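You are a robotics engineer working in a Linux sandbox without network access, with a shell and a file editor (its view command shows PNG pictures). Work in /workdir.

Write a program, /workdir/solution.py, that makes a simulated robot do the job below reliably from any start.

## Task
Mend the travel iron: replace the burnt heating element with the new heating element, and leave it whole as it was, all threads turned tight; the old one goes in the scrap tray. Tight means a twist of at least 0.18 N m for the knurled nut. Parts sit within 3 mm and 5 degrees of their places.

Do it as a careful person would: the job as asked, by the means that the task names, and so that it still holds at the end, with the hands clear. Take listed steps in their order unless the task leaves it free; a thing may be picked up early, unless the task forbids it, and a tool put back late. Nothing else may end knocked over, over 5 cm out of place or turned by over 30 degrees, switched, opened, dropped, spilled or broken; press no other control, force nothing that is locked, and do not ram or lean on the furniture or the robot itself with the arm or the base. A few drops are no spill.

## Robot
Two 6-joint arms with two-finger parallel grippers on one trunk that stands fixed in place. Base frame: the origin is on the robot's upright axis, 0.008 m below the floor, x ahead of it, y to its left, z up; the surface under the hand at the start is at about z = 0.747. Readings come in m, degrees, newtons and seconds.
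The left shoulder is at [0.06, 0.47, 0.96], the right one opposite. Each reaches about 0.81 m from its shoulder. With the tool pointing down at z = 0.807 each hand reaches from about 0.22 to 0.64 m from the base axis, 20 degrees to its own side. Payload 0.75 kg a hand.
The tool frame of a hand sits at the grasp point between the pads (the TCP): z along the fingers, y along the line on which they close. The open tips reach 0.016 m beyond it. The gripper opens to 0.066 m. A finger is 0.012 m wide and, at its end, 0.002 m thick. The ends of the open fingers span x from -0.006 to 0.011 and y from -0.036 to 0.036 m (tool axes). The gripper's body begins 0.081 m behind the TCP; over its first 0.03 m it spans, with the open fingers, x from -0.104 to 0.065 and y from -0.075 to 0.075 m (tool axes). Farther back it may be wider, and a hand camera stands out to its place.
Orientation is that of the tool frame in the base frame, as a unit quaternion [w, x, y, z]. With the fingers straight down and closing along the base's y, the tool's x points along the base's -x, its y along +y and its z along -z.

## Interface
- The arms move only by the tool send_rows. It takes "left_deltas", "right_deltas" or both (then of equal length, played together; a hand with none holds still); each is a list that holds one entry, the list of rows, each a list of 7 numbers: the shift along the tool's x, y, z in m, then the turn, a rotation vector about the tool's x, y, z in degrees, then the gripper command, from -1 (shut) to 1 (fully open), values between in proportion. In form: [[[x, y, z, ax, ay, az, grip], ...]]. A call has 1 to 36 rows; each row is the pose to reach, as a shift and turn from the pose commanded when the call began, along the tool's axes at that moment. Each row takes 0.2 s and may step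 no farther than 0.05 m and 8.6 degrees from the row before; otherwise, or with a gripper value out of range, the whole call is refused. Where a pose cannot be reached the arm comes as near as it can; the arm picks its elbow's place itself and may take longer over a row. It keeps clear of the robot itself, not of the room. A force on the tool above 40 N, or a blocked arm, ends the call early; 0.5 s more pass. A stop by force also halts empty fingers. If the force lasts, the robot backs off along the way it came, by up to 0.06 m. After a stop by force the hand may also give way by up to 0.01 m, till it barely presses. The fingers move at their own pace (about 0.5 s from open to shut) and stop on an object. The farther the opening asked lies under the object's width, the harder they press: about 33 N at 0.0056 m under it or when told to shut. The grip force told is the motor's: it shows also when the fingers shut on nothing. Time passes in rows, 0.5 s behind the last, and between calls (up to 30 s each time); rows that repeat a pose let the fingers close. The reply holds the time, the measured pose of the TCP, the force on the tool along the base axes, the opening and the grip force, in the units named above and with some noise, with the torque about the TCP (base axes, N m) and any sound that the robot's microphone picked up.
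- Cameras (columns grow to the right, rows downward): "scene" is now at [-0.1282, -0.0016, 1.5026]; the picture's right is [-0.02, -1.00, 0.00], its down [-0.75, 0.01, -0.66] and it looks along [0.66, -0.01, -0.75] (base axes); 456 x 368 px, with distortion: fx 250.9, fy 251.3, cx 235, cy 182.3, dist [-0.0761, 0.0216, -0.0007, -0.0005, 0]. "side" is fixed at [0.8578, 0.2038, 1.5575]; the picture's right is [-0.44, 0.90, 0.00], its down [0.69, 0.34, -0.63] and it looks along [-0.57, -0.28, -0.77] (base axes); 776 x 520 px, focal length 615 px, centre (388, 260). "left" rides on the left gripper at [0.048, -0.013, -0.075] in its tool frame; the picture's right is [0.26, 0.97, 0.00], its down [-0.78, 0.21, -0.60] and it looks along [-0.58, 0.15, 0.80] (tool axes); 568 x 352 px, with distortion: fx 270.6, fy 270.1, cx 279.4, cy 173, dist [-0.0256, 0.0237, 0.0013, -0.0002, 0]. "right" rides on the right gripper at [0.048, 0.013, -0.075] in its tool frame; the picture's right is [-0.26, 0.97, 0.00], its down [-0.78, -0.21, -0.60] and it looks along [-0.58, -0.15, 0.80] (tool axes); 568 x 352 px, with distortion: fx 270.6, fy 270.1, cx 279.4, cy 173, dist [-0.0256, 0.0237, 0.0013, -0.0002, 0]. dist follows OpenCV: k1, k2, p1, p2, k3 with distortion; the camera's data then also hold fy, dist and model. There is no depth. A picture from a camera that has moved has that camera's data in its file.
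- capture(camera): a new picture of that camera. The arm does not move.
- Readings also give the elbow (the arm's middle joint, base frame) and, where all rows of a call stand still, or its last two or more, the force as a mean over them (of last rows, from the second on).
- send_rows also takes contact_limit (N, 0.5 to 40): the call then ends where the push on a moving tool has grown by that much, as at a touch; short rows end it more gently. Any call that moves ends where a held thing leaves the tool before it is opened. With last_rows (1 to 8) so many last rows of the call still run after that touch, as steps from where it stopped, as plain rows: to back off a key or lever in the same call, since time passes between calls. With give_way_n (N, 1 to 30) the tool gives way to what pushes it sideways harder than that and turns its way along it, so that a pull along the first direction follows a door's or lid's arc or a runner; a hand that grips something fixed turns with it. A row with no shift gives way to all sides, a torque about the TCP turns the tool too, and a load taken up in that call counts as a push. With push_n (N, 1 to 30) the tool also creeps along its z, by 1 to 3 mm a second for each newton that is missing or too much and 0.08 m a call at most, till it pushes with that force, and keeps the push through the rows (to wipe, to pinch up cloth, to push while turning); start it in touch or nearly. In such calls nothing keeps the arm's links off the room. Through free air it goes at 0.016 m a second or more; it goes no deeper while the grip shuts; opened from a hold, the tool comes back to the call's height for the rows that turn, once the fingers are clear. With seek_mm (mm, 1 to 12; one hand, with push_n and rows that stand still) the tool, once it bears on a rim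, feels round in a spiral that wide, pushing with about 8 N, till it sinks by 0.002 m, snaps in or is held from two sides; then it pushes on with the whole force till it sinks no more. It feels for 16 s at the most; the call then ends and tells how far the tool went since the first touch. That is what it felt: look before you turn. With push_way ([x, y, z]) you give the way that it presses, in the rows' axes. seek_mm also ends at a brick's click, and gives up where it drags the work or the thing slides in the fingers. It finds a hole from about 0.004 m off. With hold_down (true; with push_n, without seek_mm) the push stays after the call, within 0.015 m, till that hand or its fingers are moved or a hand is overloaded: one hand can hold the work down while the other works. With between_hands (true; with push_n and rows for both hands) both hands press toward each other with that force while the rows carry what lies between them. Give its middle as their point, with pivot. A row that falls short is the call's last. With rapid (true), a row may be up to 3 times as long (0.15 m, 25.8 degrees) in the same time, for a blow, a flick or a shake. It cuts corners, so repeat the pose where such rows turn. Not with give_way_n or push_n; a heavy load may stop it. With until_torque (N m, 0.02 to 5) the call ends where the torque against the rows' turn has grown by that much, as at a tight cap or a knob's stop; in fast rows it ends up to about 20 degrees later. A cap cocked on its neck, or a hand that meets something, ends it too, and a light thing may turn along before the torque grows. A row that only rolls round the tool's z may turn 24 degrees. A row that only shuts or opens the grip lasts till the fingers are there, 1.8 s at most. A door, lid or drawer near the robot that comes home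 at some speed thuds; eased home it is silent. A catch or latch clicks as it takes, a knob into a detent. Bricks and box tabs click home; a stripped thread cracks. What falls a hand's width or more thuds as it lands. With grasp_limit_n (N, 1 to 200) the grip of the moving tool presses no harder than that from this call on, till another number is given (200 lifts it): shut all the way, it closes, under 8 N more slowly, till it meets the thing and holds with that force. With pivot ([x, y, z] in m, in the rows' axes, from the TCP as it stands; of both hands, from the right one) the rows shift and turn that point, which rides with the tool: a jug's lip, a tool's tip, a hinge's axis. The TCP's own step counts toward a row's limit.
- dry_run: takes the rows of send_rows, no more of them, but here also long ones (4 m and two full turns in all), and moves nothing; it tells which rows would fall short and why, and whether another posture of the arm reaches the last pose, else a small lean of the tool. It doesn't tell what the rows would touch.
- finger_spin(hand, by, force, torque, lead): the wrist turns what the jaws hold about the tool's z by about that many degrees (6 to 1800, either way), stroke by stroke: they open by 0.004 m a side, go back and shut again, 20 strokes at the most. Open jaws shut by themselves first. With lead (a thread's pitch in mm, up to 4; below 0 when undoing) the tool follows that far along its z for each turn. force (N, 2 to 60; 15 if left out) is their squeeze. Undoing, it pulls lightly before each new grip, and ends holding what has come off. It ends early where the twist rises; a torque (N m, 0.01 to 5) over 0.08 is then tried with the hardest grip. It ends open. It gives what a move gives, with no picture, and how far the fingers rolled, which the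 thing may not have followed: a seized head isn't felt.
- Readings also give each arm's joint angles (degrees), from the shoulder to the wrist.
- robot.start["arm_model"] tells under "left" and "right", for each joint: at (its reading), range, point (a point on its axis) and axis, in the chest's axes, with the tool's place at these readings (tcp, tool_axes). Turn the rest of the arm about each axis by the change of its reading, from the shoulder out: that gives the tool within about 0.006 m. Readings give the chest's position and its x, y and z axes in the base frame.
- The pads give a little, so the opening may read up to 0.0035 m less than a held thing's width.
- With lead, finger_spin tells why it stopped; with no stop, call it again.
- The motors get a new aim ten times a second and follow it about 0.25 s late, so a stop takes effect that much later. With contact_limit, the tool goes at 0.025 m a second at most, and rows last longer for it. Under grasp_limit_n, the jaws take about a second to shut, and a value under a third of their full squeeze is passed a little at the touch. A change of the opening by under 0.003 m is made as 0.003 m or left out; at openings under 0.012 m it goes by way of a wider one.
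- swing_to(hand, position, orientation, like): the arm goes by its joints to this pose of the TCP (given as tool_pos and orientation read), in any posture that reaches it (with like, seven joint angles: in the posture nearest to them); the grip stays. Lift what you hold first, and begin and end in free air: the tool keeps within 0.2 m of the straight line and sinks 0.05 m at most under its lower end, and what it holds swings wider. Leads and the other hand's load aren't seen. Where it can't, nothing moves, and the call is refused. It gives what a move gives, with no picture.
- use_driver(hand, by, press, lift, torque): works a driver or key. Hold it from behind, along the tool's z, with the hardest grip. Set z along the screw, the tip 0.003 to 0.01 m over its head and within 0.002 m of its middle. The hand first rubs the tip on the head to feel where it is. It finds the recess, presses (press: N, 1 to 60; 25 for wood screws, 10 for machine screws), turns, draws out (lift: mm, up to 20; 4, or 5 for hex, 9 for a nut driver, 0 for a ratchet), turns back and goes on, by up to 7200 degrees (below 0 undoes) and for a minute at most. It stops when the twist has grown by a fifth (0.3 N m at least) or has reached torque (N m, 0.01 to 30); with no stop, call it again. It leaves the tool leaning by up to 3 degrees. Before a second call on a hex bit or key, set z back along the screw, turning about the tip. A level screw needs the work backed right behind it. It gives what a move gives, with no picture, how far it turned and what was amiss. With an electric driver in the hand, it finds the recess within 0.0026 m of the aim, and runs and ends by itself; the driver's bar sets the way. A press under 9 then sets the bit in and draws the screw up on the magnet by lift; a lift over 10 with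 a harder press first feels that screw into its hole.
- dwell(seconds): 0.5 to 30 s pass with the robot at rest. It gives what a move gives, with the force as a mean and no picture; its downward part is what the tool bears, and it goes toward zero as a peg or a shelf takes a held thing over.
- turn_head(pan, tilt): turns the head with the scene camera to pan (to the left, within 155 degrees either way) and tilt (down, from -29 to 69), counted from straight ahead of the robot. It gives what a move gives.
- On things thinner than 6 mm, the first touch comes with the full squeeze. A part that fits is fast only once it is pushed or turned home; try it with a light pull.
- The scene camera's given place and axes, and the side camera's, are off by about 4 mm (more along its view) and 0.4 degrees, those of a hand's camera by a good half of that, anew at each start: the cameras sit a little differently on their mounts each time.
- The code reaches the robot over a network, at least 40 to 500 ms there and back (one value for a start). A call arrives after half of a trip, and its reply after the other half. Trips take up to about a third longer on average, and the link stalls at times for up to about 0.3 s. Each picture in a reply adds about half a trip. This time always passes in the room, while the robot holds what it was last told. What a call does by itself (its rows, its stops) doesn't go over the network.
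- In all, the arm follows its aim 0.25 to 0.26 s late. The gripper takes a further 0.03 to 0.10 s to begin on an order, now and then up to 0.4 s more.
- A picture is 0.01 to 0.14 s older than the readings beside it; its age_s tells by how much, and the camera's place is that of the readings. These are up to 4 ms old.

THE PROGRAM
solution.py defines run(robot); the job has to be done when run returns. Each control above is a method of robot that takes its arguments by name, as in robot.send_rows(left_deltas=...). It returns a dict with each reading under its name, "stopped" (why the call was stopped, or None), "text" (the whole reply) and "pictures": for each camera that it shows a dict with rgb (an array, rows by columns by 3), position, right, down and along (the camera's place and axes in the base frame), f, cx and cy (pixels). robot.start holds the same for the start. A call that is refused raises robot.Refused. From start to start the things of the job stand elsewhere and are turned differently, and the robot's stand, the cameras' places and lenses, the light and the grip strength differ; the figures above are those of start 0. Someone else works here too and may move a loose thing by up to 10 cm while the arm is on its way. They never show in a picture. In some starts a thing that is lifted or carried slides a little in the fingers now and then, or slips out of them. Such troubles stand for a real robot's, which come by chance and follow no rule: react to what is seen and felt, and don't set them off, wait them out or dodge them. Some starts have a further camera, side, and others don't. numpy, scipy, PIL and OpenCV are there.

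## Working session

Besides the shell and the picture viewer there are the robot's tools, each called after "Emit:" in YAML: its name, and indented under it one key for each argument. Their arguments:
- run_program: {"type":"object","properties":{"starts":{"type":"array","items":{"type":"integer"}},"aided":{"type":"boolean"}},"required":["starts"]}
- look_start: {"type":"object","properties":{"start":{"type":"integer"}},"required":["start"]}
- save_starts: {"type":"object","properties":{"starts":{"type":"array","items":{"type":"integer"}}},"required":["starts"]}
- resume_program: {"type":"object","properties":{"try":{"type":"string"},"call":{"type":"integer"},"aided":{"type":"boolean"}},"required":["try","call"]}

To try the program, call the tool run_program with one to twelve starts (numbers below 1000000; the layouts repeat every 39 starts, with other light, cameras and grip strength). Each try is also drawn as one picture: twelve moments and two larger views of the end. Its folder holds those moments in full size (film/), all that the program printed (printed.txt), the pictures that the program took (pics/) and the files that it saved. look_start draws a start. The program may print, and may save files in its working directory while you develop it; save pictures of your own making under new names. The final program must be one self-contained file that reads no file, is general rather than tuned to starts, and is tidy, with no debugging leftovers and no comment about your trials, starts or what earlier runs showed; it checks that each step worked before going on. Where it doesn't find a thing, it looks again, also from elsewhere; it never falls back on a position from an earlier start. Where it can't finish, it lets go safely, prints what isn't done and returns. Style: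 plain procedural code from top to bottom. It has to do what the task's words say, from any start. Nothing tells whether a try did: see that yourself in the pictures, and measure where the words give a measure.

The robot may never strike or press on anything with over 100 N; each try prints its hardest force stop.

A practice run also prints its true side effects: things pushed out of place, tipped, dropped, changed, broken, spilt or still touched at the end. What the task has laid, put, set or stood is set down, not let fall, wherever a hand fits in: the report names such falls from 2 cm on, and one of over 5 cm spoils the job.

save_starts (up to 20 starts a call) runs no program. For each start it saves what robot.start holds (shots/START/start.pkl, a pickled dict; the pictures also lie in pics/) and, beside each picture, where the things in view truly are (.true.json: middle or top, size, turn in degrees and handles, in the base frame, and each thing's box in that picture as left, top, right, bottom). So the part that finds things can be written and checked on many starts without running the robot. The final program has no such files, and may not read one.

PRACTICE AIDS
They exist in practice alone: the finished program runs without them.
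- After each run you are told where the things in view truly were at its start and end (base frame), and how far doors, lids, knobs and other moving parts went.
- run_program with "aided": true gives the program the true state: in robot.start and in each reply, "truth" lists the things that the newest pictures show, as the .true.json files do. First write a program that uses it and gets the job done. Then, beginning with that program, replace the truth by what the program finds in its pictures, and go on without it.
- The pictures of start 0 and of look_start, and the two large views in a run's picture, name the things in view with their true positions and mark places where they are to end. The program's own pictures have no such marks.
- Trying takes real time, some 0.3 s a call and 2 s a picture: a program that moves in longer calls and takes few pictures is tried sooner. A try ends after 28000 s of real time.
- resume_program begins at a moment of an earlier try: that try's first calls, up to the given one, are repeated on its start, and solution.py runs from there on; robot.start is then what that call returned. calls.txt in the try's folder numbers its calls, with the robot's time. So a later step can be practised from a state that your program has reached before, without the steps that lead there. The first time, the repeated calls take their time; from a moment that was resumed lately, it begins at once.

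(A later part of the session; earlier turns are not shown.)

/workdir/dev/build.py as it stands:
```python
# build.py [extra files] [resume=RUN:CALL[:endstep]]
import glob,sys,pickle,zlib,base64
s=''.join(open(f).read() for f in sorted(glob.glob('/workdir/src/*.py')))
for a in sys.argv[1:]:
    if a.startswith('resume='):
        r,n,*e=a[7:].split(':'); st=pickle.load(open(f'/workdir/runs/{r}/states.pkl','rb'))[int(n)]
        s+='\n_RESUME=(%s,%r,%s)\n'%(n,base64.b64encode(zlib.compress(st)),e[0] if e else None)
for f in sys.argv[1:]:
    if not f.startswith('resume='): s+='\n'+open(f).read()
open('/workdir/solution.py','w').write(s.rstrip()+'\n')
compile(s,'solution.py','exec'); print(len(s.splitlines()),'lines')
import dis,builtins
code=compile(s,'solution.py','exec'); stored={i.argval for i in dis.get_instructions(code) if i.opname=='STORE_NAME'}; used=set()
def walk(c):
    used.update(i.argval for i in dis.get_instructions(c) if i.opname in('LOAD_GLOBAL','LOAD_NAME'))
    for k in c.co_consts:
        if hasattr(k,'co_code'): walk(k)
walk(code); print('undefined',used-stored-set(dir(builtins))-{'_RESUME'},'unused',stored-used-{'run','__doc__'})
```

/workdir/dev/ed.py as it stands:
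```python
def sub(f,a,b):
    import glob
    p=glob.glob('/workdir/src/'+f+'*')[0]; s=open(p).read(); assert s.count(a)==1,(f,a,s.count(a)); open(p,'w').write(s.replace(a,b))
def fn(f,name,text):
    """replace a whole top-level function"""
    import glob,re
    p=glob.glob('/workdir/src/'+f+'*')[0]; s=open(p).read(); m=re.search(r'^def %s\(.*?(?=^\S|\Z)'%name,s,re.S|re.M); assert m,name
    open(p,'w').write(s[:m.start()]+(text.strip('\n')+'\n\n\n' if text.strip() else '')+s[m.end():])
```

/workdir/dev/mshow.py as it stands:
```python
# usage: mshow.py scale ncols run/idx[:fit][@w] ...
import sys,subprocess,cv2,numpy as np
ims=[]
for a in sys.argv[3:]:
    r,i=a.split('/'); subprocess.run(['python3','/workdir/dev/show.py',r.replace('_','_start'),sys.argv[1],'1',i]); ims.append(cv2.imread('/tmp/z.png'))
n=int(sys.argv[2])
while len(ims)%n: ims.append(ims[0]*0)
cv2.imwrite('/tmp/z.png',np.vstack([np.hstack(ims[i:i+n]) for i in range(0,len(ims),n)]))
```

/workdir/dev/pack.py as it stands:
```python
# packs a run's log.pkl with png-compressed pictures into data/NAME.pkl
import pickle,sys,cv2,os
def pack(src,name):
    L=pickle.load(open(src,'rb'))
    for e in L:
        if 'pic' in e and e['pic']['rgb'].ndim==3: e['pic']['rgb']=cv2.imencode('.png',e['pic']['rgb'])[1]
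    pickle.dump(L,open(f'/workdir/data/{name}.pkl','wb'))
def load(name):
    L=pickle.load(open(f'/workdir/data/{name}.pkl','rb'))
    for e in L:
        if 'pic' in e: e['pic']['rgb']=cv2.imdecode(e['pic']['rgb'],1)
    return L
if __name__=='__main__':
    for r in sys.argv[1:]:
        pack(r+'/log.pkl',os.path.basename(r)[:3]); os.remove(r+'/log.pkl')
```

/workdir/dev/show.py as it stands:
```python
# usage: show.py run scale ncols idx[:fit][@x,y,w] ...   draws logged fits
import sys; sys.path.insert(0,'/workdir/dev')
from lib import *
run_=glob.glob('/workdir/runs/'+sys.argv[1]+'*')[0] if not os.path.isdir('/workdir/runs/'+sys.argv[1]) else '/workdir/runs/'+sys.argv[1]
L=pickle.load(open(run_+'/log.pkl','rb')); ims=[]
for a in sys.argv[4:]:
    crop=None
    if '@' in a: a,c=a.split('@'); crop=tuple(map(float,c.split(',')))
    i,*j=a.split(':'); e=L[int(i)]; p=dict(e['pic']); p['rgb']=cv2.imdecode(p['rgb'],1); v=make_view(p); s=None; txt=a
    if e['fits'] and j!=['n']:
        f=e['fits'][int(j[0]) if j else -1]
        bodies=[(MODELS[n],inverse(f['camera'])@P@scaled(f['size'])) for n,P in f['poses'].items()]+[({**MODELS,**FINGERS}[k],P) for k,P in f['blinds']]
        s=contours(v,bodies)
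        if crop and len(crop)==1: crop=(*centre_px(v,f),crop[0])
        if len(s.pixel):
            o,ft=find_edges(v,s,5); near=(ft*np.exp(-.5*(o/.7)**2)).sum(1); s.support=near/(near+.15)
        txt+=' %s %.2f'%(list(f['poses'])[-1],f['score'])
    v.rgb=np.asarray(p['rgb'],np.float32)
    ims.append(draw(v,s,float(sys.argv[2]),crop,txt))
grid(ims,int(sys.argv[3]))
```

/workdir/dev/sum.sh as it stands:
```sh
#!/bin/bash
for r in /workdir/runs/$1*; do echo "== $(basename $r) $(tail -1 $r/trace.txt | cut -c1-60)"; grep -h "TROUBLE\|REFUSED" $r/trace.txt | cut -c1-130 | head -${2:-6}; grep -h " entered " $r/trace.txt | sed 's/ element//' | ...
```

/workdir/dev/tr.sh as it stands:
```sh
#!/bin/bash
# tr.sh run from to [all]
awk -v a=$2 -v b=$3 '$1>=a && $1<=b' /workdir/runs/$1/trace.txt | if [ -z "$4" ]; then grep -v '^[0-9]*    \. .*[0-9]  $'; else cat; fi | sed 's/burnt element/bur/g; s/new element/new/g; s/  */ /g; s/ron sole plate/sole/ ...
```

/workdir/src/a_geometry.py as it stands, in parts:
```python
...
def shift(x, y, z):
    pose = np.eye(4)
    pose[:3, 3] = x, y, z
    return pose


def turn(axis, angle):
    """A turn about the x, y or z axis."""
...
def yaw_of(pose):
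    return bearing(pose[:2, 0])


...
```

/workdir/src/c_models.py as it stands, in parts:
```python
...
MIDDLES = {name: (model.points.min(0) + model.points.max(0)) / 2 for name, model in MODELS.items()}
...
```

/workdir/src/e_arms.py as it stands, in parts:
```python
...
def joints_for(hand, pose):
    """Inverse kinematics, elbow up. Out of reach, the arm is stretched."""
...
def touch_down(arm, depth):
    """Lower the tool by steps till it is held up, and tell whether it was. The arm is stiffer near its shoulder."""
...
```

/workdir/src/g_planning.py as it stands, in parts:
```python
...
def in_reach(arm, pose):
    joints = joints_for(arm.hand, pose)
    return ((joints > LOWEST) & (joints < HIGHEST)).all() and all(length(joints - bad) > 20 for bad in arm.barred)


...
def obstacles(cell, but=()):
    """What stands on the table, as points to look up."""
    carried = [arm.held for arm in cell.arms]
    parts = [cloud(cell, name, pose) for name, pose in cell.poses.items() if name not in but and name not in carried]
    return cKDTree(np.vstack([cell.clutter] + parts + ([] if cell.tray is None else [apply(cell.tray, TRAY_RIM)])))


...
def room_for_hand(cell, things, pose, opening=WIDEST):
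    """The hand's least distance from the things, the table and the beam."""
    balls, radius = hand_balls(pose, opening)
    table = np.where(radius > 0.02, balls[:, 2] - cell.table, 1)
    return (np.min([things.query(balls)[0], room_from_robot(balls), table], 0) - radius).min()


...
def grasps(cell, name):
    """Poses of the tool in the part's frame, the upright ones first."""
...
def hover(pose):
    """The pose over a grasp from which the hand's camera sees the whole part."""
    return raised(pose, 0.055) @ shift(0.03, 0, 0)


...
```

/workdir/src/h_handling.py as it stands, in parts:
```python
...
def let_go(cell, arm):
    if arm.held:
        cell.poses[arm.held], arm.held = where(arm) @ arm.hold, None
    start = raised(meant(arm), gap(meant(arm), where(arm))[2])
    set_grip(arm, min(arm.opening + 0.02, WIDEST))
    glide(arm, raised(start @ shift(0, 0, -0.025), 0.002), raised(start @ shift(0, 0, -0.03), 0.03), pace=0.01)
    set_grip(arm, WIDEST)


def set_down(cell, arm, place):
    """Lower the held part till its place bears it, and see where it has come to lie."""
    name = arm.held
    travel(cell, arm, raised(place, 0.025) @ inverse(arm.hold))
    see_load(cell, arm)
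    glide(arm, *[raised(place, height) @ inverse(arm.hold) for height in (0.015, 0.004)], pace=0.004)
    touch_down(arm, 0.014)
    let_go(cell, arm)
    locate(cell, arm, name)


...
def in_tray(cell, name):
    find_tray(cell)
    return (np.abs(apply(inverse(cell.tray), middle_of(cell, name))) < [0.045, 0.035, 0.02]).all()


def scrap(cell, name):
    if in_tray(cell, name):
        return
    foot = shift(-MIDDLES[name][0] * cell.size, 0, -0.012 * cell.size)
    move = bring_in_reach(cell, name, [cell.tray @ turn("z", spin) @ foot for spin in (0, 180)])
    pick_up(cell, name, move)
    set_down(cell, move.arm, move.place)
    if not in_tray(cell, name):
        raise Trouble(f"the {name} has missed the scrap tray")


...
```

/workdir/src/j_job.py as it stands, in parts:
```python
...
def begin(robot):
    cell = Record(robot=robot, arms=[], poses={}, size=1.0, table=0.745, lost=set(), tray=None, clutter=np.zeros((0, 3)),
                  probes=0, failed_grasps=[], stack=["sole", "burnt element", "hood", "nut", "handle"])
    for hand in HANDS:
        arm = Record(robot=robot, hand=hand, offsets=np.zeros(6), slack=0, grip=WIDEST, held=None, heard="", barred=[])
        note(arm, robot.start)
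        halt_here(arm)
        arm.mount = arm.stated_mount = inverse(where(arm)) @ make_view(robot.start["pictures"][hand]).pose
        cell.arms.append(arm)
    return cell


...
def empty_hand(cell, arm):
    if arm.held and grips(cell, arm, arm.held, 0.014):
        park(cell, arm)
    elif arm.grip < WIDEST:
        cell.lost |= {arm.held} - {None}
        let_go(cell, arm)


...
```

Emit:
resume_program:
  try: "046_start812"
  call: 350
  aided: true

```text
start 812: the program ran to its end; ended at 1561 s after 361 calls; force stops 0; side effects: none; picture: runs/047_start812/film.png
truly, at the start (base frame, m): travel iron sole plate middle [0.489, -0.077, 0.76], turned -80.0 degrees; new heating element middle [0.411, -0.302, 0.753], turned 149.0 degrees; travel iron hood middle [0.489, -0.077, 0.761], turned -80.0 degrees; knurled nut middle [0.487, -0.061, 0.78], turned -93.0 degrees; travel iron handle middle [0.487, -0.065, 0.803], turned -80.0 degrees; scrap top [0.434, 0.151, 0.74], turned -103.0 degrees; scrap tray middle [0.434, 0.151, 0.74], turned -103.0 degrees; spares tray middle [0.384, -0.313, 0.741], turned -98.0 degrees
truly, at the end (base frame, m): travel iron sole plate middle [0.48, -0.083, 0.76], turned -82.0 degrees; new heating element middle [0.48, -0.078, 0.751], turned -82.0 degrees; travel iron hood middle [0.479, -0.083, 0.761], turned -82.0 degrees; knurled nut middle [0.478, -0.067, 0.779], turned 2.0 degrees; travel iron handle middle [0.478, -0.071, 0.803], turned -82.0 degrees; burnt heating element middle [0.431, 0.15, 0.746], turned -104.0 degrees; scrap top [0.434, 0.152, 0.74], turned -103.0 degrees; spares tray middle [0.384, -0.313, 0.741], turned -98.0 degrees; small orange t-shirt middle [0.603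, 0.526, 0.769], its own corners (two of the hem, then the upper outer ends) [[0.52, 0.516, 0.74], [0.589, 0.53, 0.739], [0.642, 0.419, 0.739], [0.551, 0.603, 0.739]], the middle of its top edge [0.678, 0.494, 0.743], 20% lying open
The nut is tight: 0.44 N m at the wrist.
The iron is mended.
```

```bash
cd /workdir && python3 - <<'EOF'
import glob,re
for f in sorted(glob.glob('runs/0[2-4]*/trace.txt')):
    L=open(f).read().splitlines()
    idx=[i for i,l in enumerate(L) if ' STEP ' in l and 'scrap' in l]
    if len(idx)>1:
        i=idx[-1]; seg=[]
        for l in L[i+1:]:
            if ' STEP ' in l: break
            seg.append(l)
        print(f.split('/')[1],len(idx),'regrasp' if any('take_hold' in l for l in seg) else 'ACCEPTED', [l[:70] for l in L[idx[0]:idx[-1]] if 'TROUBLE' in l][:1])
EOF
```

```text
020_start17 3 regrasp ['177 TROUBLE the burnt element has slid in the fingers']
030_start16 4 ACCEPTED ["231 TROUBLE the left arm can't get to [0.2 0.2 0.9]"]
034_start20 6 regrasp ['305 TROUBLE stopped in row 3 (left hand): the force on the tool passed']
041_start794 2 regrasp ['306 TROUBLE stopped in row 10 (left hand): the held thing left the too']
044_start814 2 regrasp ['295 TROUBLE stopped in row 12 (left hand): the held thing left the too']
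045_start824 2 regrasp ['278 TROUBLE stopped in row 13 (left hand): the held thing left the too']
046_start812 7 regrasp ['340 TROUBLE stopped in row 8 (left hand): the held thing left the tool']
```

```bash
cd /workdir && cat > /tmp/e.py <<'EOF'
import sys; sys.path.insert(0,'dev')
from ed import *
sub('h','''def scrap(cell, name):
    if in_tray(cell, name):
''','''def scrap(cell, name):
    """Lay the part in the middle of the scrap tray. One that has merely fallen into it is laid anew."""
    if in_tray(cell, name) and name not in cell.fallen:
''')
sub('h','''    touch_down(arm, 0.014)
    let_go(cell, arm)
''','''    touch_down(arm, 0.014)
    cell.fallen.discard(name)
    let_go(cell, arm)
''')
sub('j','''        cell.lost |= {arm.held} - {None}
''','''        if arm.held:
            cell.lost.add(arm.held)
            cell.fallen.add(arm.held)
''')
sub('j','''    cell = Record(robot=robot, arms=[], poses={}, size=1.0, table=0.745, lost=set(), tray=None, clutter=np.zeros((0, 3)),
                  probes=0, failed_grasps=[], stack=["sole", "burnt element", "hood", "nut", "handle"])
''','''    cell = Record(robot=robot, arms=[], poses={}, size=1.0, table=0.745, tray=None, clutter=np.zeros((0, 3)),
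                  lost=set(), fallen=set(), probes=0, failed_grasps=[],
                  stack=["sole", "burnt element", "hood", "nut", "handle"])
''')
EOF
python3 /tmp/e.py && python3 dev/build.py dev/trace.py
```

```text
1780 lines
undefined set() unused set()
```

Emit:
run_program:
  starts: [832,833,834,835,836,837,838,839,840,841,842,843]
  aided: true

```text
start 832: the program ran to its end; ended at 1327 s after 657 calls; force stops 0; side effects: none; picture: runs/048_start832/film.png
truly, at the start (base frame, m): travel iron sole plate middle [0.376, 0.154, 0.775], turned -84.0 degrees; new heating element middle [0.388, -0.181, 0.765], turned 86.0 degrees; travel iron hood middle [0.376, 0.154, 0.775], turned -84.0 degrees; knurled nut middle [0.374, 0.172, 0.796], turned -84.0 degrees; travel iron handle middle [0.375, 0.167, 0.824], turned -84.0 degrees; scrap top [0.316, 0.384, 0.75], turned -55.0 degrees; scrap tray middle [0.316, 0.384, 0.751], turned -55.0 degrees; spares tray middle [0.348, -0.15, 0.751], turned -80.0 degrees; small orange t-shirt middle [0.443, 0.713, 0.78], its own corners (two of the hem, then the upper outer ends) [[0.362, 0.691, 0.751], [0.428, 0.715, 0.75], [0.497, 0.612, 0.749], [0.38, 0.781, 0.749]], the middle of its top edge [0.521, 0.692, 0.753], 20% lying open
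truly, at the end (base frame, m): travel iron sole plate middle [0.378, 0.155, 0.775], turned -85.0 degrees; new heating element middle [0.377, 0.16, 0.764], turned -85.0 degrees; travel iron hood middle [0.378, 0.155, 0.775], turned -85.0 degrees; knurled nut middle [0.376, 0.173, 0.796], turned 117.0 degrees; travel iron handle middle [0.377, 0.169, 0.824], turned -85.0 degrees; burnt heating element middle [0.315, 0.38, 0.757], turned -55.0 degrees; scrap top [0.316, 0.384, 0.75], turned -55.0 degrees; small orange t-shirt middle [0.443, 0.713, 0.78], its own corners (two of the hem, then the upper outer ends) [[0.362, 0.691, 0.751], [0.428, 0.715, 0.75], [0.497, 0.612, 0.749], [0.38, 0.781, 0.749]], the middle of its top edge [0.521, 0.692, 0.753], 20% lying open; scrap tray middle [0.316, 0.384, 0.751], turned -55.0 degrees; ironing tub middle [0.528, 0.708, 0.783], turned -85.0 degrees; small orange t-shirt middle [0.616, 0.713, 0.78], its own corners (two of the hem, then the upper outer ends) [[0.587, 0.702, 0.75], [0.614, 0.695, 0.749], [0.687, 0.634, 0.749], [0.594, 0.812, 0.75]], the middle of its top edge [0.656, 0.746, 0.75], 21% lying open
The nut is tight: 0.42 N m at the wrist.
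The iron is mended.

start 833: the program ran to its end; ended at 1289 s after 582 calls; force stops 0; side effects: none; picture: runs/048_start833/film.png
truly, at the start (base frame, m): travel iron sole plate middle [0.379, 0.026, 0.775], turned -140.0 degrees; new heating element middle [0.347, -0.233, 0.766], turned 116.0 degrees; travel iron hood middle [0.379, 0.026, 0.775], turned -140.0 degrees; knurled nut middle [0.392, 0.037, 0.795], turned -24.0 degrees; travel iron handle middle [0.388, 0.034, 0.819], turned -140.0 degrees; scrap top [0.442, 0.268, 0.753], turned -84.0 degrees; spares tray middle [0.355, -0.296, 0.753], turned -117.0 degrees; scrap tray middle [0.442, 0.268, 0.754], turned -84.0 degrees
truly, at the end (base frame, m): travel iron sole plate middle [0.374, 0.027, 0.775], turned -142.0 degrees; new heating element middle [0.377, 0.031, 0.765], turned -142.0 degrees; travel iron hood middle [0.374, 0.028, 0.775], turned -142.0 degrees; knurled nut middle [0.387, 0.037, 0.794], turned -168.0 degrees; travel iron handle middle [0.383, 0.035, 0.819], turned -142.0 degrees; burnt heating element middle [0.439, 0.267, 0.76], turned -84.0 degrees; scrap top [0.442, 0.268, 0.753], turned -84.0 degrees; spares tray middle [0.358, -0.295, 0.753], turned -118.0 degrees; scrap tray middle [0.442, 0.268, 0.754], turned -84.0 degrees
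The nut is tight: 0.43 N m at the wrist.
The iron is mended.

start 834: the program ran to its end; ended at 1142 s after 601 calls; force stops 0; side effects: none; picture: runs/048_start834/film.png
truly, at the start (base frame, m): travel iron sole plate middle [0.345, -0.022, 0.761], turned -136.0 degrees; new heating element middle [0.302, -0.25, 0.752], turned 80.0 degrees; travel iron hood middle [0.345, -0.022, 0.762], turned -136.0 degrees; knurled nut middle [0.357, -0.01, 0.782], turned 48.0 degrees; travel iron handle middle [0.354, -0.013, 0.808], turned -136.0 degrees; scrap top [0.562, 0.244, 0.738], turned -92.0 degrees; spares tray middle [0.347, -0.3, 0.739], turned -113.0 degrees
truly, at the end (base frame, m): travel iron sole plate middle [0.342, -0.025, 0.761], turned -135.0 degrees; new heating element middle [0.346, -0.022, 0.751], turned -135.0 degrees; travel iron hood middle [0.341, -0.026, 0.762], turned -135.0 degrees; knurled nut middle [0.354, -0.013, 0.782], turned 176.0 degrees; travel iron handle middle [0.351, -0.016, 0.808], turned -135.0 degrees; burnt heating element middle [0.559, 0.24, 0.745], turned -92.0 degrees; scrap top [0.562, 0.244, 0.738], turned -92.0 degrees; spares tray middle [0.347, -0.3, 0.739], turned -113.0 degrees
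The nut is tight: 0.38 N m at the wrist.
The iron is mended.

start 835: the program ran to its end; ended at 1417 s after 703 calls; force stops 0; side effects: none; picture: runs/048_start835/film.png
truly, at the start (base frame, m): travel iron sole plate middle [0.384, 0.155, 0.771], turned -97.0 degrees; new heating element middle [0.333, -0.074, 0.762], turned 96.0 degrees; travel iron hood middle [0.384, 0.155, 0.772], turned -97.0 degrees; knurled nut middle [0.386, 0.172, 0.791], turned 75.0 degrees; travel iron handle middle [0.386, 0.167, 0.817], turned -97.0 degrees; scrap top [0.24, 0.377, 0.748], turned -113.0 degrees; spares tray middle [0.277, -0.123, 0.749], turned -89.0 degrees; scrap tray middle [0.24, 0.377, 0.749], turned -113.0 degrees
truly, at the end (base frame, m): travel iron sole plate middle [0.381, 0.154, 0.771], turned -99.0 degrees; new heating element middle [0.381, 0.158, 0.761], turned -99.0 degrees; travel iron hood middle [0.381, 0.154, 0.771], turned -99.0 degrees; knurled nut middle [0.383, 0.171, 0.791], turned -152.0 degrees; travel iron handle middle [0.382, 0.166, 0.817], turned -99.0 degrees; burnt heating element middle [0.239, 0.378, 0.755], turned -113.0 degrees; scrap top [0.24, 0.377, 0.748], turned -113.0 degrees; small orange t-shirt middle [0.47, 0.736, 0.778], its own corners (two of the hem, then the upper outer ends) [[0.388, 0.717, 0.749], [0.455, 0.739, 0.748], [0.52, 0.634, 0.747], [0.409, 0.807, 0.747]], the middle of its top edge [0.548, 0.713, 0.751], 20% lying open; scrap tray middle [0.24, 0.377, 0.749], turned -113.0 degrees; ironing tub middle [0.555, 0.728, 0.781], turned -87.0 degrees; small orange t-shirt middle [0.643, 0.731, 0.778], its own corners (two of the hem, then the upper outer ends) [[0.614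, 0.721, 0.748], [0.641, 0.713, 0.748], [0.711, 0.65, 0.747], [0.624, 0.83, 0.748]], the middle of its top edge [0.684, 0.762, 0.749], 20% lying open
While putting the burnt element in the scrap tray: the burnt element doesn't get within reach
The nut is tight: 0.37 N m at the wrist.
The iron is mended.

start 836: the program ran to its end; ended at 1328 s after 657 calls; force stops 0; side effects: none; picture: runs/048_start836/film.png
truly, at the start (base frame, m): travel iron sole plate middle [0.331, 0.058, 0.773], turned -77.0 degrees; new heating element middle [0.376, -0.245, 0.764], turned -40.0 degrees; travel iron hood middle [0.331, 0.058, 0.773], turned -77.0 degrees; knurled nut middle [0.327, 0.075, 0.795], turned 12.0 degrees; travel iron handle middle [0.328, 0.071, 0.819], turned -77.0 degrees; scrap top [0.336, 0.315, 0.75], turned -81.0 degrees; scrap tray middle [0.336, 0.315, 0.751], turned -81.0 degrees; spares tray middle [0.345, -0.219, 0.751], turned -94.0 degrees
truly, at the end (base frame, m): travel iron sole plate middle [0.324, 0.067, 0.773], turned -76.0 degrees; new heating element middle [0.323, 0.072, 0.763], turned -76.0 degrees; travel iron hood middle [0.325, 0.066, 0.773], turned -76.0 degrees; knurled nut middle [0.32, 0.083, 0.793], turned 99.0 degrees; travel iron handle middle [0.321, 0.079, 0.819], turned -76.0 degrees; burnt heating element middle [0.332, 0.313, 0.757], turned -81.0 degrees; scrap top [0.336, 0.315, 0.75], turned -81.0 degrees; small orange t-shirt middle [0.559, 0.652, 0.779], its own corners (two of the hem, then the upper outer ends) [[0.476, 0.639, 0.751], [0.544, 0.655, 0.75], [0.601, 0.546, 0.749], [0.504, 0.727, 0.749]], the middle of its top edge [0.635, 0.623, 0.753], 20% lying open; scrap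 tray middle [0.336, 0.315, 0.751], turned -81.0 degrees; ironing tub middle [0.643, 0.637, 0.782], turned -92.0 degrees
While pulling the handle off: the handle doesn't come off
The nut is tight: 0.40 N m at the wrist.
The iron is mended.

start 837: the program ran to its end; ended at 1274 s after 677 calls; force stops 0; side effects: none; picture: runs/048_start837/film.png
truly, at the start (base frame, m): travel iron sole plate middle [0.464, -0.083, 0.761], turned -56.0 degrees; new heating element middle [0.378, -0.352, 0.753], turned 27.0 degrees; travel iron hood middle [0.464, -0.083, 0.762], turned -56.0 degrees; knurled nut middle [0.455, -0.069, 0.781], turned -56.0 degrees; travel iron handle middle [0.457, -0.073, 0.806], turned -56.0 degrees; scrap top [0.424, 0.195, 0.74], turned -71.0 degrees; scrap tray middle [0.424, 0.195, 0.74], turned -71.0 degrees; spares tray middle [0.328, -0.365, 0.74], turned -100.0 degrees
truly, at the end (base frame, m): travel iron sole plate middle [0.461, -0.092, 0.761], turned -57.0 degrees; new heating element middle [0.458, -0.088, 0.752], turned -57.0 degrees; travel iron hood middle [0.461, -0.091, 0.762], turned -57.0 degrees; knurled nut middle [0.452, -0.078, 0.781], turned -31.0 degrees; travel iron handle middle [0.454, -0.082, 0.806], turned -57.0 degrees; burnt heating element middle [0.423, 0.192, 0.746], turned -72.0 degrees; scrap top [0.423, 0.195, 0.74], turned -71.0 degrees; spares tray middle [0.325, -0.365, 0.74], turned -101.0 degrees
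The nut is tight: 0.45 N m at the wrist.
The iron is mended.

start 838: the program ran to its end; ended at 1310 s after 634 calls; force stops 0; side effects: none; picture: runs/048_start838/film.png
truly, at the start (base frame, m): travel iron sole plate middle [0.491, 0.133, 0.768], turned -122.0 degrees; new heating element middle [0.492, -0.246, 0.761], turned -23.0 degrees; travel iron hood middle [0.491, 0.133, 0.769], turned -122.0 degrees; knurled nut middle [0.5, 0.147, 0.789], turned 109.0 degrees; travel iron handle middle [0.497, 0.143, 0.811], turned -122.0 degrees; scrap top [0.378, 0.38, 0.748], turned -65.0 degrees; scrap tray middle [0.378, 0.38, 0.749], turned -65.0 degrees; spares tray middle [0.449, -0.189, 0.749], turned -100.0 degrees
truly, at the end (base frame, m): travel iron sole plate middle [0.482, 0.137, 0.768], turned -124.0 degrees; new heating element middle [0.484, 0.14, 0.759], turned -124.0 degrees; travel iron hood middle [0.481, 0.137, 0.769], turned -124.0 degrees; knurled nut middle [0.49, 0.15, 0.787], turned -93.0 degrees; travel iron handle middle [0.488, 0.147, 0.811], turned -123.0 degrees; burnt heating element middle [0.375, 0.378, 0.755], turned -65.0 degrees; scrap top [0.378, 0.38, 0.748], turned -65.0 degrees; scrap tray middle [0.378, 0.38, 0.749], turned -65.0 degrees; small orange t-shirt middle [0.553, 0.701, 0.777], its own corners (two of the hem, then the upper outer ends) [[0.473, 0.677, 0.748], [0.539, 0.702, 0.747], [0.609, 0.601, 0.747], [0.489, 0.768, 0.747]], the middle of its top edge [0.632, 0.682, 0.751], 20% lying open; ironing tub middle [0.638, 0.697, 0.78], turned -84.0 degrees
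The nut is tight: 0.41 N m at the wrist.
The iron is mended.

start 839: the program ran to its end; ended at 1358 s after 653 calls; force stops 0; side effects: none; picture: runs/048_start839/film.png
truly, at the start (base frame, m): travel iron sole plate middle [0.366, 0.23, 0.763], turned -49.0 degrees; new heating element middle [0.55, -0.119, 0.754], turned -34.0 degrees; travel iron hood middle [0.366, 0.23, 0.764], turned -49.0 degrees; knurled nut middle [0.355, 0.243, 0.784], turned -49.0 degrees; travel iron handle middle [0.358, 0.24, 0.812], turned -49.0 degrees; scrap top [0.265, 0.488, 0.739], turned -51.0 degrees; scrap tray middle [0.265, 0.488, 0.739], turned -51.0 degrees; spares tray middle [0.512, -0.058, 0.74], turned -52.0 degrees
truly, at the end (base frame, m): travel iron sole plate middle [0.361, 0.235, 0.763], turned -49.0 degrees; new heating element middle [0.358, 0.239, 0.753], turned -49.0 degrees; travel iron hood middle [0.361, 0.235, 0.764], turned -49.0 degrees; knurled nut middle [0.349, 0.249, 0.784], turned -109.0 degrees; travel iron handle middle [0.352, 0.245, 0.812], turned -48.0 degrees; burnt heating element middle [0.266, 0.485, 0.746], turned -51.0 degrees; scrap top [0.265, 0.488, 0.739], turned -51.0 degrees; scrap tray middle [0.265, 0.488, 0.739], turned -51.0 degrees; small orange t-shirt middle [0.417, 0.828, 0.769], its own corners (two of the hem, then the upper outer ends) [[0.341, 0.792, 0.74], [0.402, 0.828, 0.739], [0.487, 0.739, 0.738], [0.342, 0.885, 0.738]], the middle of its top edge [0.498, 0.822, 0.742], 20% lying open; ironing tub middle [0.501, 0.838, 0.776], turned -75.0 degrees
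The nut is tight: 0.43 N m at the wrist.
The iron is mended.

start 840: the program ran to its end; ended at 1345 s after 589 calls; force stops 0; side effects: none; picture: runs/048_start840/film.png
truly, at the start (base frame, m): travel iron sole plate middle [0.424, 0.055, 0.761], turned -113.0 degrees; new heating element middle [0.365, -0.273, 0.752], turned 1.0 degrees; travel iron hood middle [0.424, 0.055, 0.762], turned -113.0 degrees; knurled nut middle [0.431, 0.072, 0.783], turned -113.0 degrees; travel iron handle middle [0.43, 0.067, 0.81], turned -113.0 degrees; scrap top [0.419, 0.359, 0.737], turned -123.0 degrees; spares tray middle [0.377, -0.24, 0.738], turned -67.0 degrees; scrap tray middle [0.419, 0.359, 0.737], turned -123.0 degrees
truly, at the end (base frame, m): travel iron sole plate middle [0.419, 0.058, 0.761], turned -112.0 degrees; new heating element middle [0.421, 0.064, 0.751], turned -112.0 degrees; travel iron hood middle [0.419, 0.058, 0.762], turned -112.0 degrees; knurled nut middle [0.426, 0.075, 0.782], turned -146.0 degrees; travel iron handle middle [0.425, 0.071, 0.81], turned -112.0 degrees; burnt heating element middle [0.42, 0.361, 0.744], turned 57.0 degrees; scrap top [0.419, 0.359, 0.737], turned -123.0 degrees; scrap tray middle [0.419, 0.359, 0.737], turned -123.0 degrees; small orange t-shirt middle [0.619, 0.599, 0.766], its own corners (two of the hem, then the upper outer ends) [[0.535, 0.596, 0.738], [0.605, 0.605, 0.736], [0.65, 0.49, 0.736], [0.573, 0.68, 0.736]], the middle of its top edge [0.691, 0.562, 0.74], 20% lying open
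The nut is tight: 0.40 N m at the wrist.
The iron is mended.

start 841: the program ran to its end; ended at 1305 s after 648 calls; force stops 0; side effects: none; picture: runs/048_start841/film.png
truly, at the start (base frame, m): travel iron sole plate middle [0.351, -0.052, 0.772], turned -174.0 degrees; new heating element middle [0.315, -0.264, 0.764], turned 165.0 degrees; travel iron hood middle [0.351, -0.052, 0.772], turned -174.0 degrees; knurled nut middle [0.367, -0.05, 0.791], turned -148.0 degrees; travel iron handle middle [0.362, -0.051, 0.815], turned -174.0 degrees; scrap top [0.439, 0.119, 0.751], turned -111.0 degrees; scrap tray middle [0.439, 0.119, 0.751], turned -111.0 degrees; spares tray middle [0.344, -0.31, 0.751], turned -92.0 degrees
truly, at the end (base frame, m): travel iron sole plate middle [0.346, -0.061, 0.772], turned -175.0 degrees; new heating element middle [0.351, -0.061, 0.762], turned -175.0 degrees; travel iron hood middle [0.346, -0.061, 0.772], turned -175.0 degrees; knurled nut middle [0.361, -0.06, 0.79], turned 130.0 degrees; travel iron handle middle [0.357, -0.06, 0.815], turned -175.0 degrees; burnt heating element middle [0.437, 0.119, 0.757], turned -111.0 degrees; scrap top [0.439, 0.119, 0.751], turned -111.0 degrees; spares tray middle [0.344, -0.31, 0.751], turned -92.0 degrees
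While lifting the hood off: stopped in row 4 (right hand): the held thing left the tool; the commanded pose is now the measured one
While starting the nut on its thread: the nut is not where it was
The nut is tight: 0.41 N m at the wrist.
The iron is mended.

start 842: the program ran to its end; ended at 1260 s after 616 calls; force stops 0; side effects: none; picture: runs/048_start842/film.png
truly, at the start (base frame, m): travel iron sole plate middle [0.45, 0.025, 0.764], turned -96.0 degrees; new heating element middle [0.329, -0.198, 0.756], turned 22.0 degrees; travel iron hood middle [0.45, 0.025, 0.764], turned -96.0 degrees; knurled nut middle [0.452, 0.041, 0.783], turned -96.0 degrees; travel iron handle middle [0.451, 0.037, 0.807], turned -96.0 degrees; scrap top [0.459, 0.258, 0.743], turned -115.0 degrees; scrap tray middle [0.459, 0.258, 0.743], turned -115.0 degrees; spares tray middle [0.335, -0.293, 0.744], turned -128.0 degrees
truly, at the end (base frame, m): travel iron sole plate middle [0.449, 0.025, 0.764], turned -97.0 degrees; new heating element middle [0.45, 0.029, 0.754], turned -97.0 degrees; travel iron hood middle [0.449, 0.024, 0.764], turned -97.0 degrees; knurled nut middle [0.451, 0.041, 0.783], turned -163.0 degrees; travel iron handle middle [0.451, 0.036, 0.807], turned -97.0 degrees; burnt heating element middle [0.453, 0.26, 0.749], turned -116.0 degrees; scrap top [0.459, 0.258, 0.743], turned -115.0 degrees; spares tray middle [0.335, -0.293, 0.744], turned -128.0 degrees; small orange t-shirt middle [0.669, 0.567, 0.772], its own corners (two of the hem, then the upper outer ends) [[0.585, 0.565, 0.743], [0.655, 0.573, 0.742], [0.698, 0.457, 0.741], [0.624, 0.649, 0.741]], the middle of its top edge [0.741, 0.529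, 0.745], 20% lying open
The nut is tight: 0.34 N m at the wrist.
The iron is mended.

start 843: the program ran to its end; ended at 1321 s after 562 calls; force stops 0; side effects: none; picture: runs/048_start843/film.png
truly, at the start (base frame, m): travel iron sole plate middle [0.329, 0.071, 0.767], turned -131.0 degrees; new heating element middle [0.334, -0.177, 0.76], turned -30.0 degrees; travel iron hood middle [0.329, 0.071, 0.768], turned -131.0 degrees; knurled nut middle [0.34, 0.083, 0.789], turned -9.0 degrees; travel iron handle middle [0.337, 0.08, 0.813], turned -131.0 degrees; scrap top [0.341, 0.351, 0.745], turned -82.0 degrees; spares tray middle [0.358, -0.229, 0.747], turned -102.0 degrees; scrap tray middle [0.341, 0.351, 0.746], turned -82.0 degrees
truly, at the end (base frame, m): travel iron sole plate middle [0.331, 0.073, 0.767], turned -133.0 degrees; new heating element middle [0.335, 0.077, 0.758], turned -133.0 degrees; travel iron hood middle [0.331, 0.073, 0.768], turned -133.0 degrees; knurled nut middle [0.343, 0.086, 0.787], turned -95.0 degrees; travel iron handle middle [0.34, 0.083, 0.813], turned -133.0 degrees; burnt heating element middle [0.34, 0.347, 0.752], turned -81.0 degrees; scrap top [0.342, 0.351, 0.745], turned -81.0 degrees; scrap tray middle [0.342, 0.351, 0.746], turned -81.0 degrees; small orange t-shirt middle [0.605, 0.622, 0.775], its own corners (two of the hem, then the upper outer ends) [[0.522, 0.612, 0.746], [0.591, 0.626, 0.745], [0.644, 0.515, 0.744], [0.552, 0.699, 0.744]], the middle of its top edge [0.68, 0.591, 0.748], 20% lying open
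The nut is tight: 0.48 N m at the wrist.
The iron is mended.
```

```bash
cd /workdir && dev/sum.sh 048 8 | grep -v ==; grep -n "STEP 6\|take_hold\|set_down\|find_tray" runs/048_start835/trace.txt | sed -n 6,28p | cut -d: -f2 | tr '\n' ';'; cat dev/t_plan.py | head -30; cat dev/lib.py | head -30
```

```text
new0 hood0 nut0 handle0 
new0 hood0 nut0 handle0 
new0 new1 hood0 hood1 nut0 handle0 
378 TROUBLE the burnt element doesn't get within reach
new0 hood0 nut0 handle0 
131 TROUBLE the handle doesn't come off
new0 hood0 nut0 handle0 
new0 hood0 nut0 handle0 
new0 hood0 nut0 handle0 
new0 hood0 nut0 handle0 
new0 hood0 nut0 handle0 
271 TROUBLE stopped in row 4 (right hand): the held thing left the tool; the commanded pose is now the measured one
451 TROUBLE the nut is not where it was
new0 hood0 nut0 handle0 
new0 hood0 hood1 nut0 handle0 
new0 hood0 nut0 handle0 
268 STEP 6 scrap burnt element;268 find_tray ;276 take_hold  left burnt element ;290 set_down  left ;300 take_hold  left burnt element ;316 set_down  left ;327 take_hold  left burnt element ;341 set_down  left ;351 take_hold  left burnt element ;368 set_down  left ;378 STEP 6 scrap burnt element;378 find_tray ;390 take_hold  left burnt element ;408 set_down  left ;421 find_tray ;425 take_hold  right new element ;444 set_down  right ;461 take_hold  left new element ;499 take_hold  left hood ;531 take_hold  left nut ;670 take_hold  left handle ;import sys; sys.path.insert(0,'/workdir/dev')
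from lib import *
import lib; lib.LOG=lib.LOGP=lambda *a:None
def show(cell,name):
    for k in range(4):
        t=time.time(); goal=cell.poses['sole']
        try: m=plan_move(cell,name,[goal])
        except Trouble as e: print('   ',e,'%.1fs'%(time.time()-t)); return
        print('   ',m.arm.hand,'lean %.0f'%tilt_of(m.grasp@DOWN),'tool tilt %.0f -> %.0f'%(tilt_of(cell.poses[name]@m.grasp@DOWN),tilt_of(m.place@m.grasp@DOWN)),middle_of(cell,name),'->',middle_of(cell,name,m.place),'tilt %.0f'%tilt_of(m.place),'cost %.0f'%m.cost,'GOAL' if m.place is goal else '','%.1fs'%(time.time()-t))
        if m.place is goal: return
        cell.poses[name]=m.place
if __name__=='__main__':
  for r,name in (('028_start6','nut'),('028_start1','handle')):
    S=pickle.load(open(f'runs/{r}/states.pkl','rb')); i,cell=pickle.loads(S[max(S)]); print(r,name); show(cell,name)
  for r in ('028_start1','028_start6','028_start9','028_start10'):
    S=pickle.load(open(f'runs/{r}/states.pkl','rb'))
    for n in S:
        i,cell=pickle.loads(S[n])
        if i==7: print(r); show(cell,'new element'); break
import sys,glob,json,os,pickle,time
sys.path.insert(0,'/workdir/dev')
for f in sorted(glob.glob('/workdir/src/*.py')): exec(compile(open(f).read(),f,'exec'))
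from pack import load
np.set_printoptions(precision=3,suppress=True,linewidth=200)
def loadlog(path):
    L=pickle.load(open(path,'rb'))
    for e in L:
        if 'pic' in e: e['pic']['rgb']=cv2.imdecode(e['pic']['rgb'],1)
    return L
def tool(r,h):
    T=shift(*r[h+'_tool_pos']); q=r[h+'_orientation']; T[:3,:3]=Rotation.from_quat([*q[1:],q[0]]).as_matrix(); return T
def draw(view,s,k=1.0,crop=None,text=''):
    H,W=view.rgb.shape[:2]; x,y,w=crop or (W/2,H/2,W); ow,oh=int(568*k),int(352*k); z=ow/w
    im=cv2.warpAffine(np.clip(view.rgb[:,:,::-1],0,255).astype(np.uint8),np.array([[z,0,ow/2-z*x],[0,z,oh/2-z*y]]),(ow,oh),flags=cv2.INTER_CUBIC)
    if s is not None:
        sup=getattr(s,'support',np.ones(len(s.pixel)))
        for p,u in zip(s.pixel,sup):
            cv2.circle(im,tuple(np.round((z*(p-[x,y])+[ow/2,oh/2])*16).astype(int).tolist()),14,(0,255,255) if u>0.5 else(255,0,255),-1,cv2.LINE_AA,4)
    cv2.putText(im,text,(4,14),0,0.45,(255,255,255),1)
    return im
def grid(ims,n,f='/tmp/z.png'):
    ims=list(ims)
    while len(ims)%n: ims.append(ims[0]*0)
    cv2.imwrite(f,np.vstack([np.hstack(ims[i:i+n]) for i in range(0,len(ims),n)]))
NAMES={'travel iron sole plate':('sole',17,28.5,.18),'travel iron hood':('hood',17,29,.177),'knurled nut':('nut',0,48.5,.026),'travel iron handle':('handle',4.6,74.6,.128),'new heating element':('new element',11.85,18.75,.1397),'burnt heating element':('burnt element',11.85,18.75,.1397)}
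def true_poses(truth,k=None):
    T={t['name']:t for t in truth}; out={}
    if k is None: so=T['travel iron sole plate']; k=(so['size'][0]+so['size'][1])/0.27
    for n,t in T.items():
```

```bash
cd /workdir && cat > /tmp/t.py <<'EOF'
import sys; sys.path.insert(0,'/workdir/dev')
from lib import *
import lib; lib.LOG=lib.LOGP=lambda *a:None
S=pickle.load(open('runs/048_start835/states.pkl','rb')); print(list(S))
name='burnt element'
for n in (378,min(k for k in S if k>378)):
    i,cell=pickle.loads(S[n]); print('tray',cell.tray[:3,3],yaw_of(cell.tray),len(cell.clutter))
    foot = shift(-MIDDLES[name][0] * cell.size, 0, -0.012 * cell.size)
    goals=[cell.tray @ turn("z", spin) @ foot for spin in (0, 180)]
    others=obstacles(cell, but=cell.stack + [name]); tr=cell.tray; cell.tray=None; o2=obstacles(cell, but=cell.stack + [name])
    arm=cell.arms[0]
    for g in goals:
        for gr in grasps(cell,name)[:10]:
            p=g@gr; print(arm.hand,int(in_reach(arm,p)),int(in_reach(arm,hover(p))),'%.1f %.1f'%(room_for_hand(cell,others,p)*1e3,room_for_hand(cell,o2,p)*1e3),joints_for(arm.hand,p).round(),joints_for(arm.hand,hover(p)).round())
EOF
python3 /tmp/t.py | head -24; dev/tr.sh 048_start835 408 412 all | cut -c1-120
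```

```text
[0, 12, 81, 97, 138, 244, 268, 378, 425, 496, 528, 560, 666]
tray [0.234 0.375 0.753] 68.04963684082031 112
left 1 1 -12.8 -12.8 [ 29.   8. 153.  -3.  19. 100.] [ 37.  -6. 150.  -2.  36. 107.]
left 1 1 -14.8 -14.8 [ 29.   8. 153.   3.  19. -86.] [ 20.  -7. 151.   2.  35. -93.]
left 1 1 -7.3 -7.3 [ 16.   9. 153.  31.  22.  55.] [ 25.  -7. 151.  19.  37.  78.]
left 1 1 -9.3 -9.3 [  16.    9.  153.   35.   23. -129.] [   8.   -3.  151.   21.   37. -122.]
left 1 1 -18.4 -18.4 [ 41.  10. 151. -29.  26. 136.] [ 49.  -1. 148. -18.  40. 131.]
left 1 1 -20.3 -20.3 [ 41.  10. 151. -25.  25. -47.] [ 33.  -6. 151. -17.  39. -65.]
left 1 1 -2.1 -2.1 [  4.  14. 151.  47.  31.  29.] [ 12.  -5. 151.  34.  43.  53.]
left 1 1 -3.9 -3.9 [   4.   14.  151.   48.   33. -153.] [  -3.    4.  149.   34.   44. -143.]
left 1 1 -23.7 -23.7 [ 52.  15. 147. -38.  37. 154.] [ 57.   7. 144. -28.  48. 147.]
left 1 1 -25.5 -25.5 [ 52.  15. 147. -36.  35. -27.] [ 45.  -2. 148. -29.  47. -44.]
left 1 1 -14.0 -14.0 [ 28.   8. 153.   3.  19. -87.] [ 20.  -7. 151.   2.  35. -94.]
left 1 1 -12.0 -12.0 [ 28.   8. 153.  -3.  19. 100.] [ 37.  -6. 150.  -2.  36. 106.]
left 1 1 -19.5 -19.5 [ 41.  10. 151. -26.  25. -47.] [ 33.  -7. 151. -17.  39. -65.]
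left 1 1 -17.6 -17.6 [ 41.  10. 151. -29.  26. 136.] [ 48.  -1. 148. -18.  40. 131.]
left 1 1 -8.5 -8.5 [  15.    9.  153.   35.   23. -129.] [   7.   -3.  151.   21.   38. -122.]
left 1 1 -6.5 -6.5 [ 15.   9. 153.  31.  22.  55.] [ 24.  -7. 151.  18.  37.  77.]
left 1 1 -24.8 -24.8 [ 51.  15. 147. -37.  35. -27.] [ 45.  -3. 149. -29.  47. -45.]
left 1 1 -22.9 -22.9 [ 51.  15. 147. -38.  36. 154.] [ 57.   7. 144. -28.  48. 147.]
left 1 1 -3.1 -3.1 [   4.   14.  151.   48.   33. -153.] [  -3.    4.  149.   34.   44. -143.]
left 1 1 -1.3 -1.3 [  4.  14. 151.  46.  31.  28.] [ 11.  -5. 151.  34.  43.  52.]
tray [0.234 0.375 0.753] 68.14383697509766 112
left 1 1 -12.7 -12.7 [ 29.   8. 153.  -3.  19. 100.] [ 37.  -5. 150.  -2.  36. 107.]
408 fit 59 bur 0.54 [ 0.4 -0.8 -0.2 -0.3 -0.2 0.1] tilt0.1 ERR [2. 1.6 4.5] 1 t0
408 fit 59 bur 0.57 [ 0.4 -1.1 0.3 0.1 0.3 0.2] tilt0.6 ERR [2. 1.3 5.1] 1 t0
408 set_down left 
409 . l t888 [248. 328. 850.6] q5 32.8 F [6.5, -1.8, -4.5] Mz -0.14 op55.4 33.0 
410 . l t892 [237.9 393.5 784.6] q5 24.9 F [-2.2, -0.2, 1.2] Mz 0.01 op55.4 33.0 
411 . swing l t892 [237.7 393.4 783.6] q5 24.9 F [-2.5, 0.8, 3.3] Mz -0.13 op55.4 32.8 
412 fit 60 bur 0.53 [ 0.1 -0.1 0.3 0. -0. 0. ] tilt0.6 ERR [ 2.5 -0. 5.4] 1 t1
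412 fit 60 bur 0.55 [ 0.2 0.1 0.7 -0.6 0.1 0. ] tilt0.3 ERR [2.6 0.2 5.8] 1 t1
```

```bash
cd /workdir && python3 - <<'EOF'
import glob,json,re,numpy as np
rows={}
for f in glob.glob('shots/*/pics/*.true.json'):
    s=int(f.split('/')[1]); T=json.load(open(f)); T=T if isinstance(T,list) else T.get('things',T)
    for t in T:
        if t['name'] in('scrap tray','travel iron sole plate','new heating element'): rows[(t['name'],s)]=(t['centre'],t['yaw'],t['size'])
for n in('scrap tray','travel iron sole plate','new heating element'):
    R=sorted([(v[0][0],v[0][1],v[1],s%39,v[2][:2]) for (m,s),v in rows.items() if m==n]); print(n,len(R)); 
    for r in R[:7]+R[-3:]: print('  ',r)
EOF
ls runs/048_start835/film | head -20
```

```text
scrap tray 102
   (0.24, 0.377, -113.0, 16, [0.187, 0.129])
   (0.24, 0.377, -113.0, 16, [0.187, 0.129])
   (0.254, 0.407, -108.0, 10, [0.2, 0.122])
   (0.254, 0.407, -108.0, 10, [0.2, 0.122])
   (0.265, 0.488, -51.0, 20, [0.215, 0.115])
   (0.265, 0.488, -51.0, 20, [0.215, 0.115])
   (0.27, 0.401, -90.0, 31, [0.214, 0.12])
   (0.542, 0.226, -64.0, 37, [0.216, 0.115])
   (0.562, 0.244, -92.0, 15, [0.216, 0.118])
   (0.562, 0.244, -92.0, 15, [0.216, 0.118])
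travel iron sole plate 102
   (0.307, 0.122, -114.0, 28, [0.167, 0.084])
   (0.307, 0.122, -114.0, 28, [0.167, 0.084])
   (0.307, 0.122, -114.0, 28, [0.167, 0.084])
   (0.322, 0.102, -60.0, 31, [0.176, 0.088])
   (0.322, 0.102, -60.0, 31, [0.176, 0.088])
   (0.324, 0.049, -129.0, 38, [0.19, 0.095])
   (0.324, 0.049, -129.0, 38, [0.19, 0.095])
   (0.526, 0.109, -40.0, 3, [0.169, 0.085])
   (0.526, 0.109, -40.0, 3, [0.169, 0.085])
   (0.526, 0.109, -40.0, 3, [0.169, 0.085])
new heating element 102
   (0.244, -0.299, 180.0, 30, [0.15, 0.063])
   (0.244, -0.299, 180.0, 30, [0.15, 0.063])
   (0.26, -0.186, -101.0, 38, [0.147, 0.062])
   (0.26, -0.186, -101.0, 38, [0.147, 0.062])
   (0.26, -0.185, -101.0, 38, [0.147, 0.062])
   (0.26, -0.185, -101.0, 38, [0.147, 0.062])
   (0.302, -0.25, 80.0, 15, [0.143, 0.06])
   (0.55, -0.293, 39.0, 29, [0.142, 0.06])
   (0.55, -0.119, -34.0, 20, [0.147, 0.062])
   (0.55, -0.119, -34.0, 20, [0.147, 0.062])
00_0s.png
01_39s.png
02_107s.png
03_186s.png
04_255s.png
05_356s.png
06_498s.png
07_675s.png
08_832s.png
09_1026s.png
10_1210s.png
11_1417s.png
```

```bash
cd /workdir && python3 dev/mshow.py 1 2 048_835/57 048_835/60:0 048_835/61:0 048_835/62
```

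```text
(no output)
```

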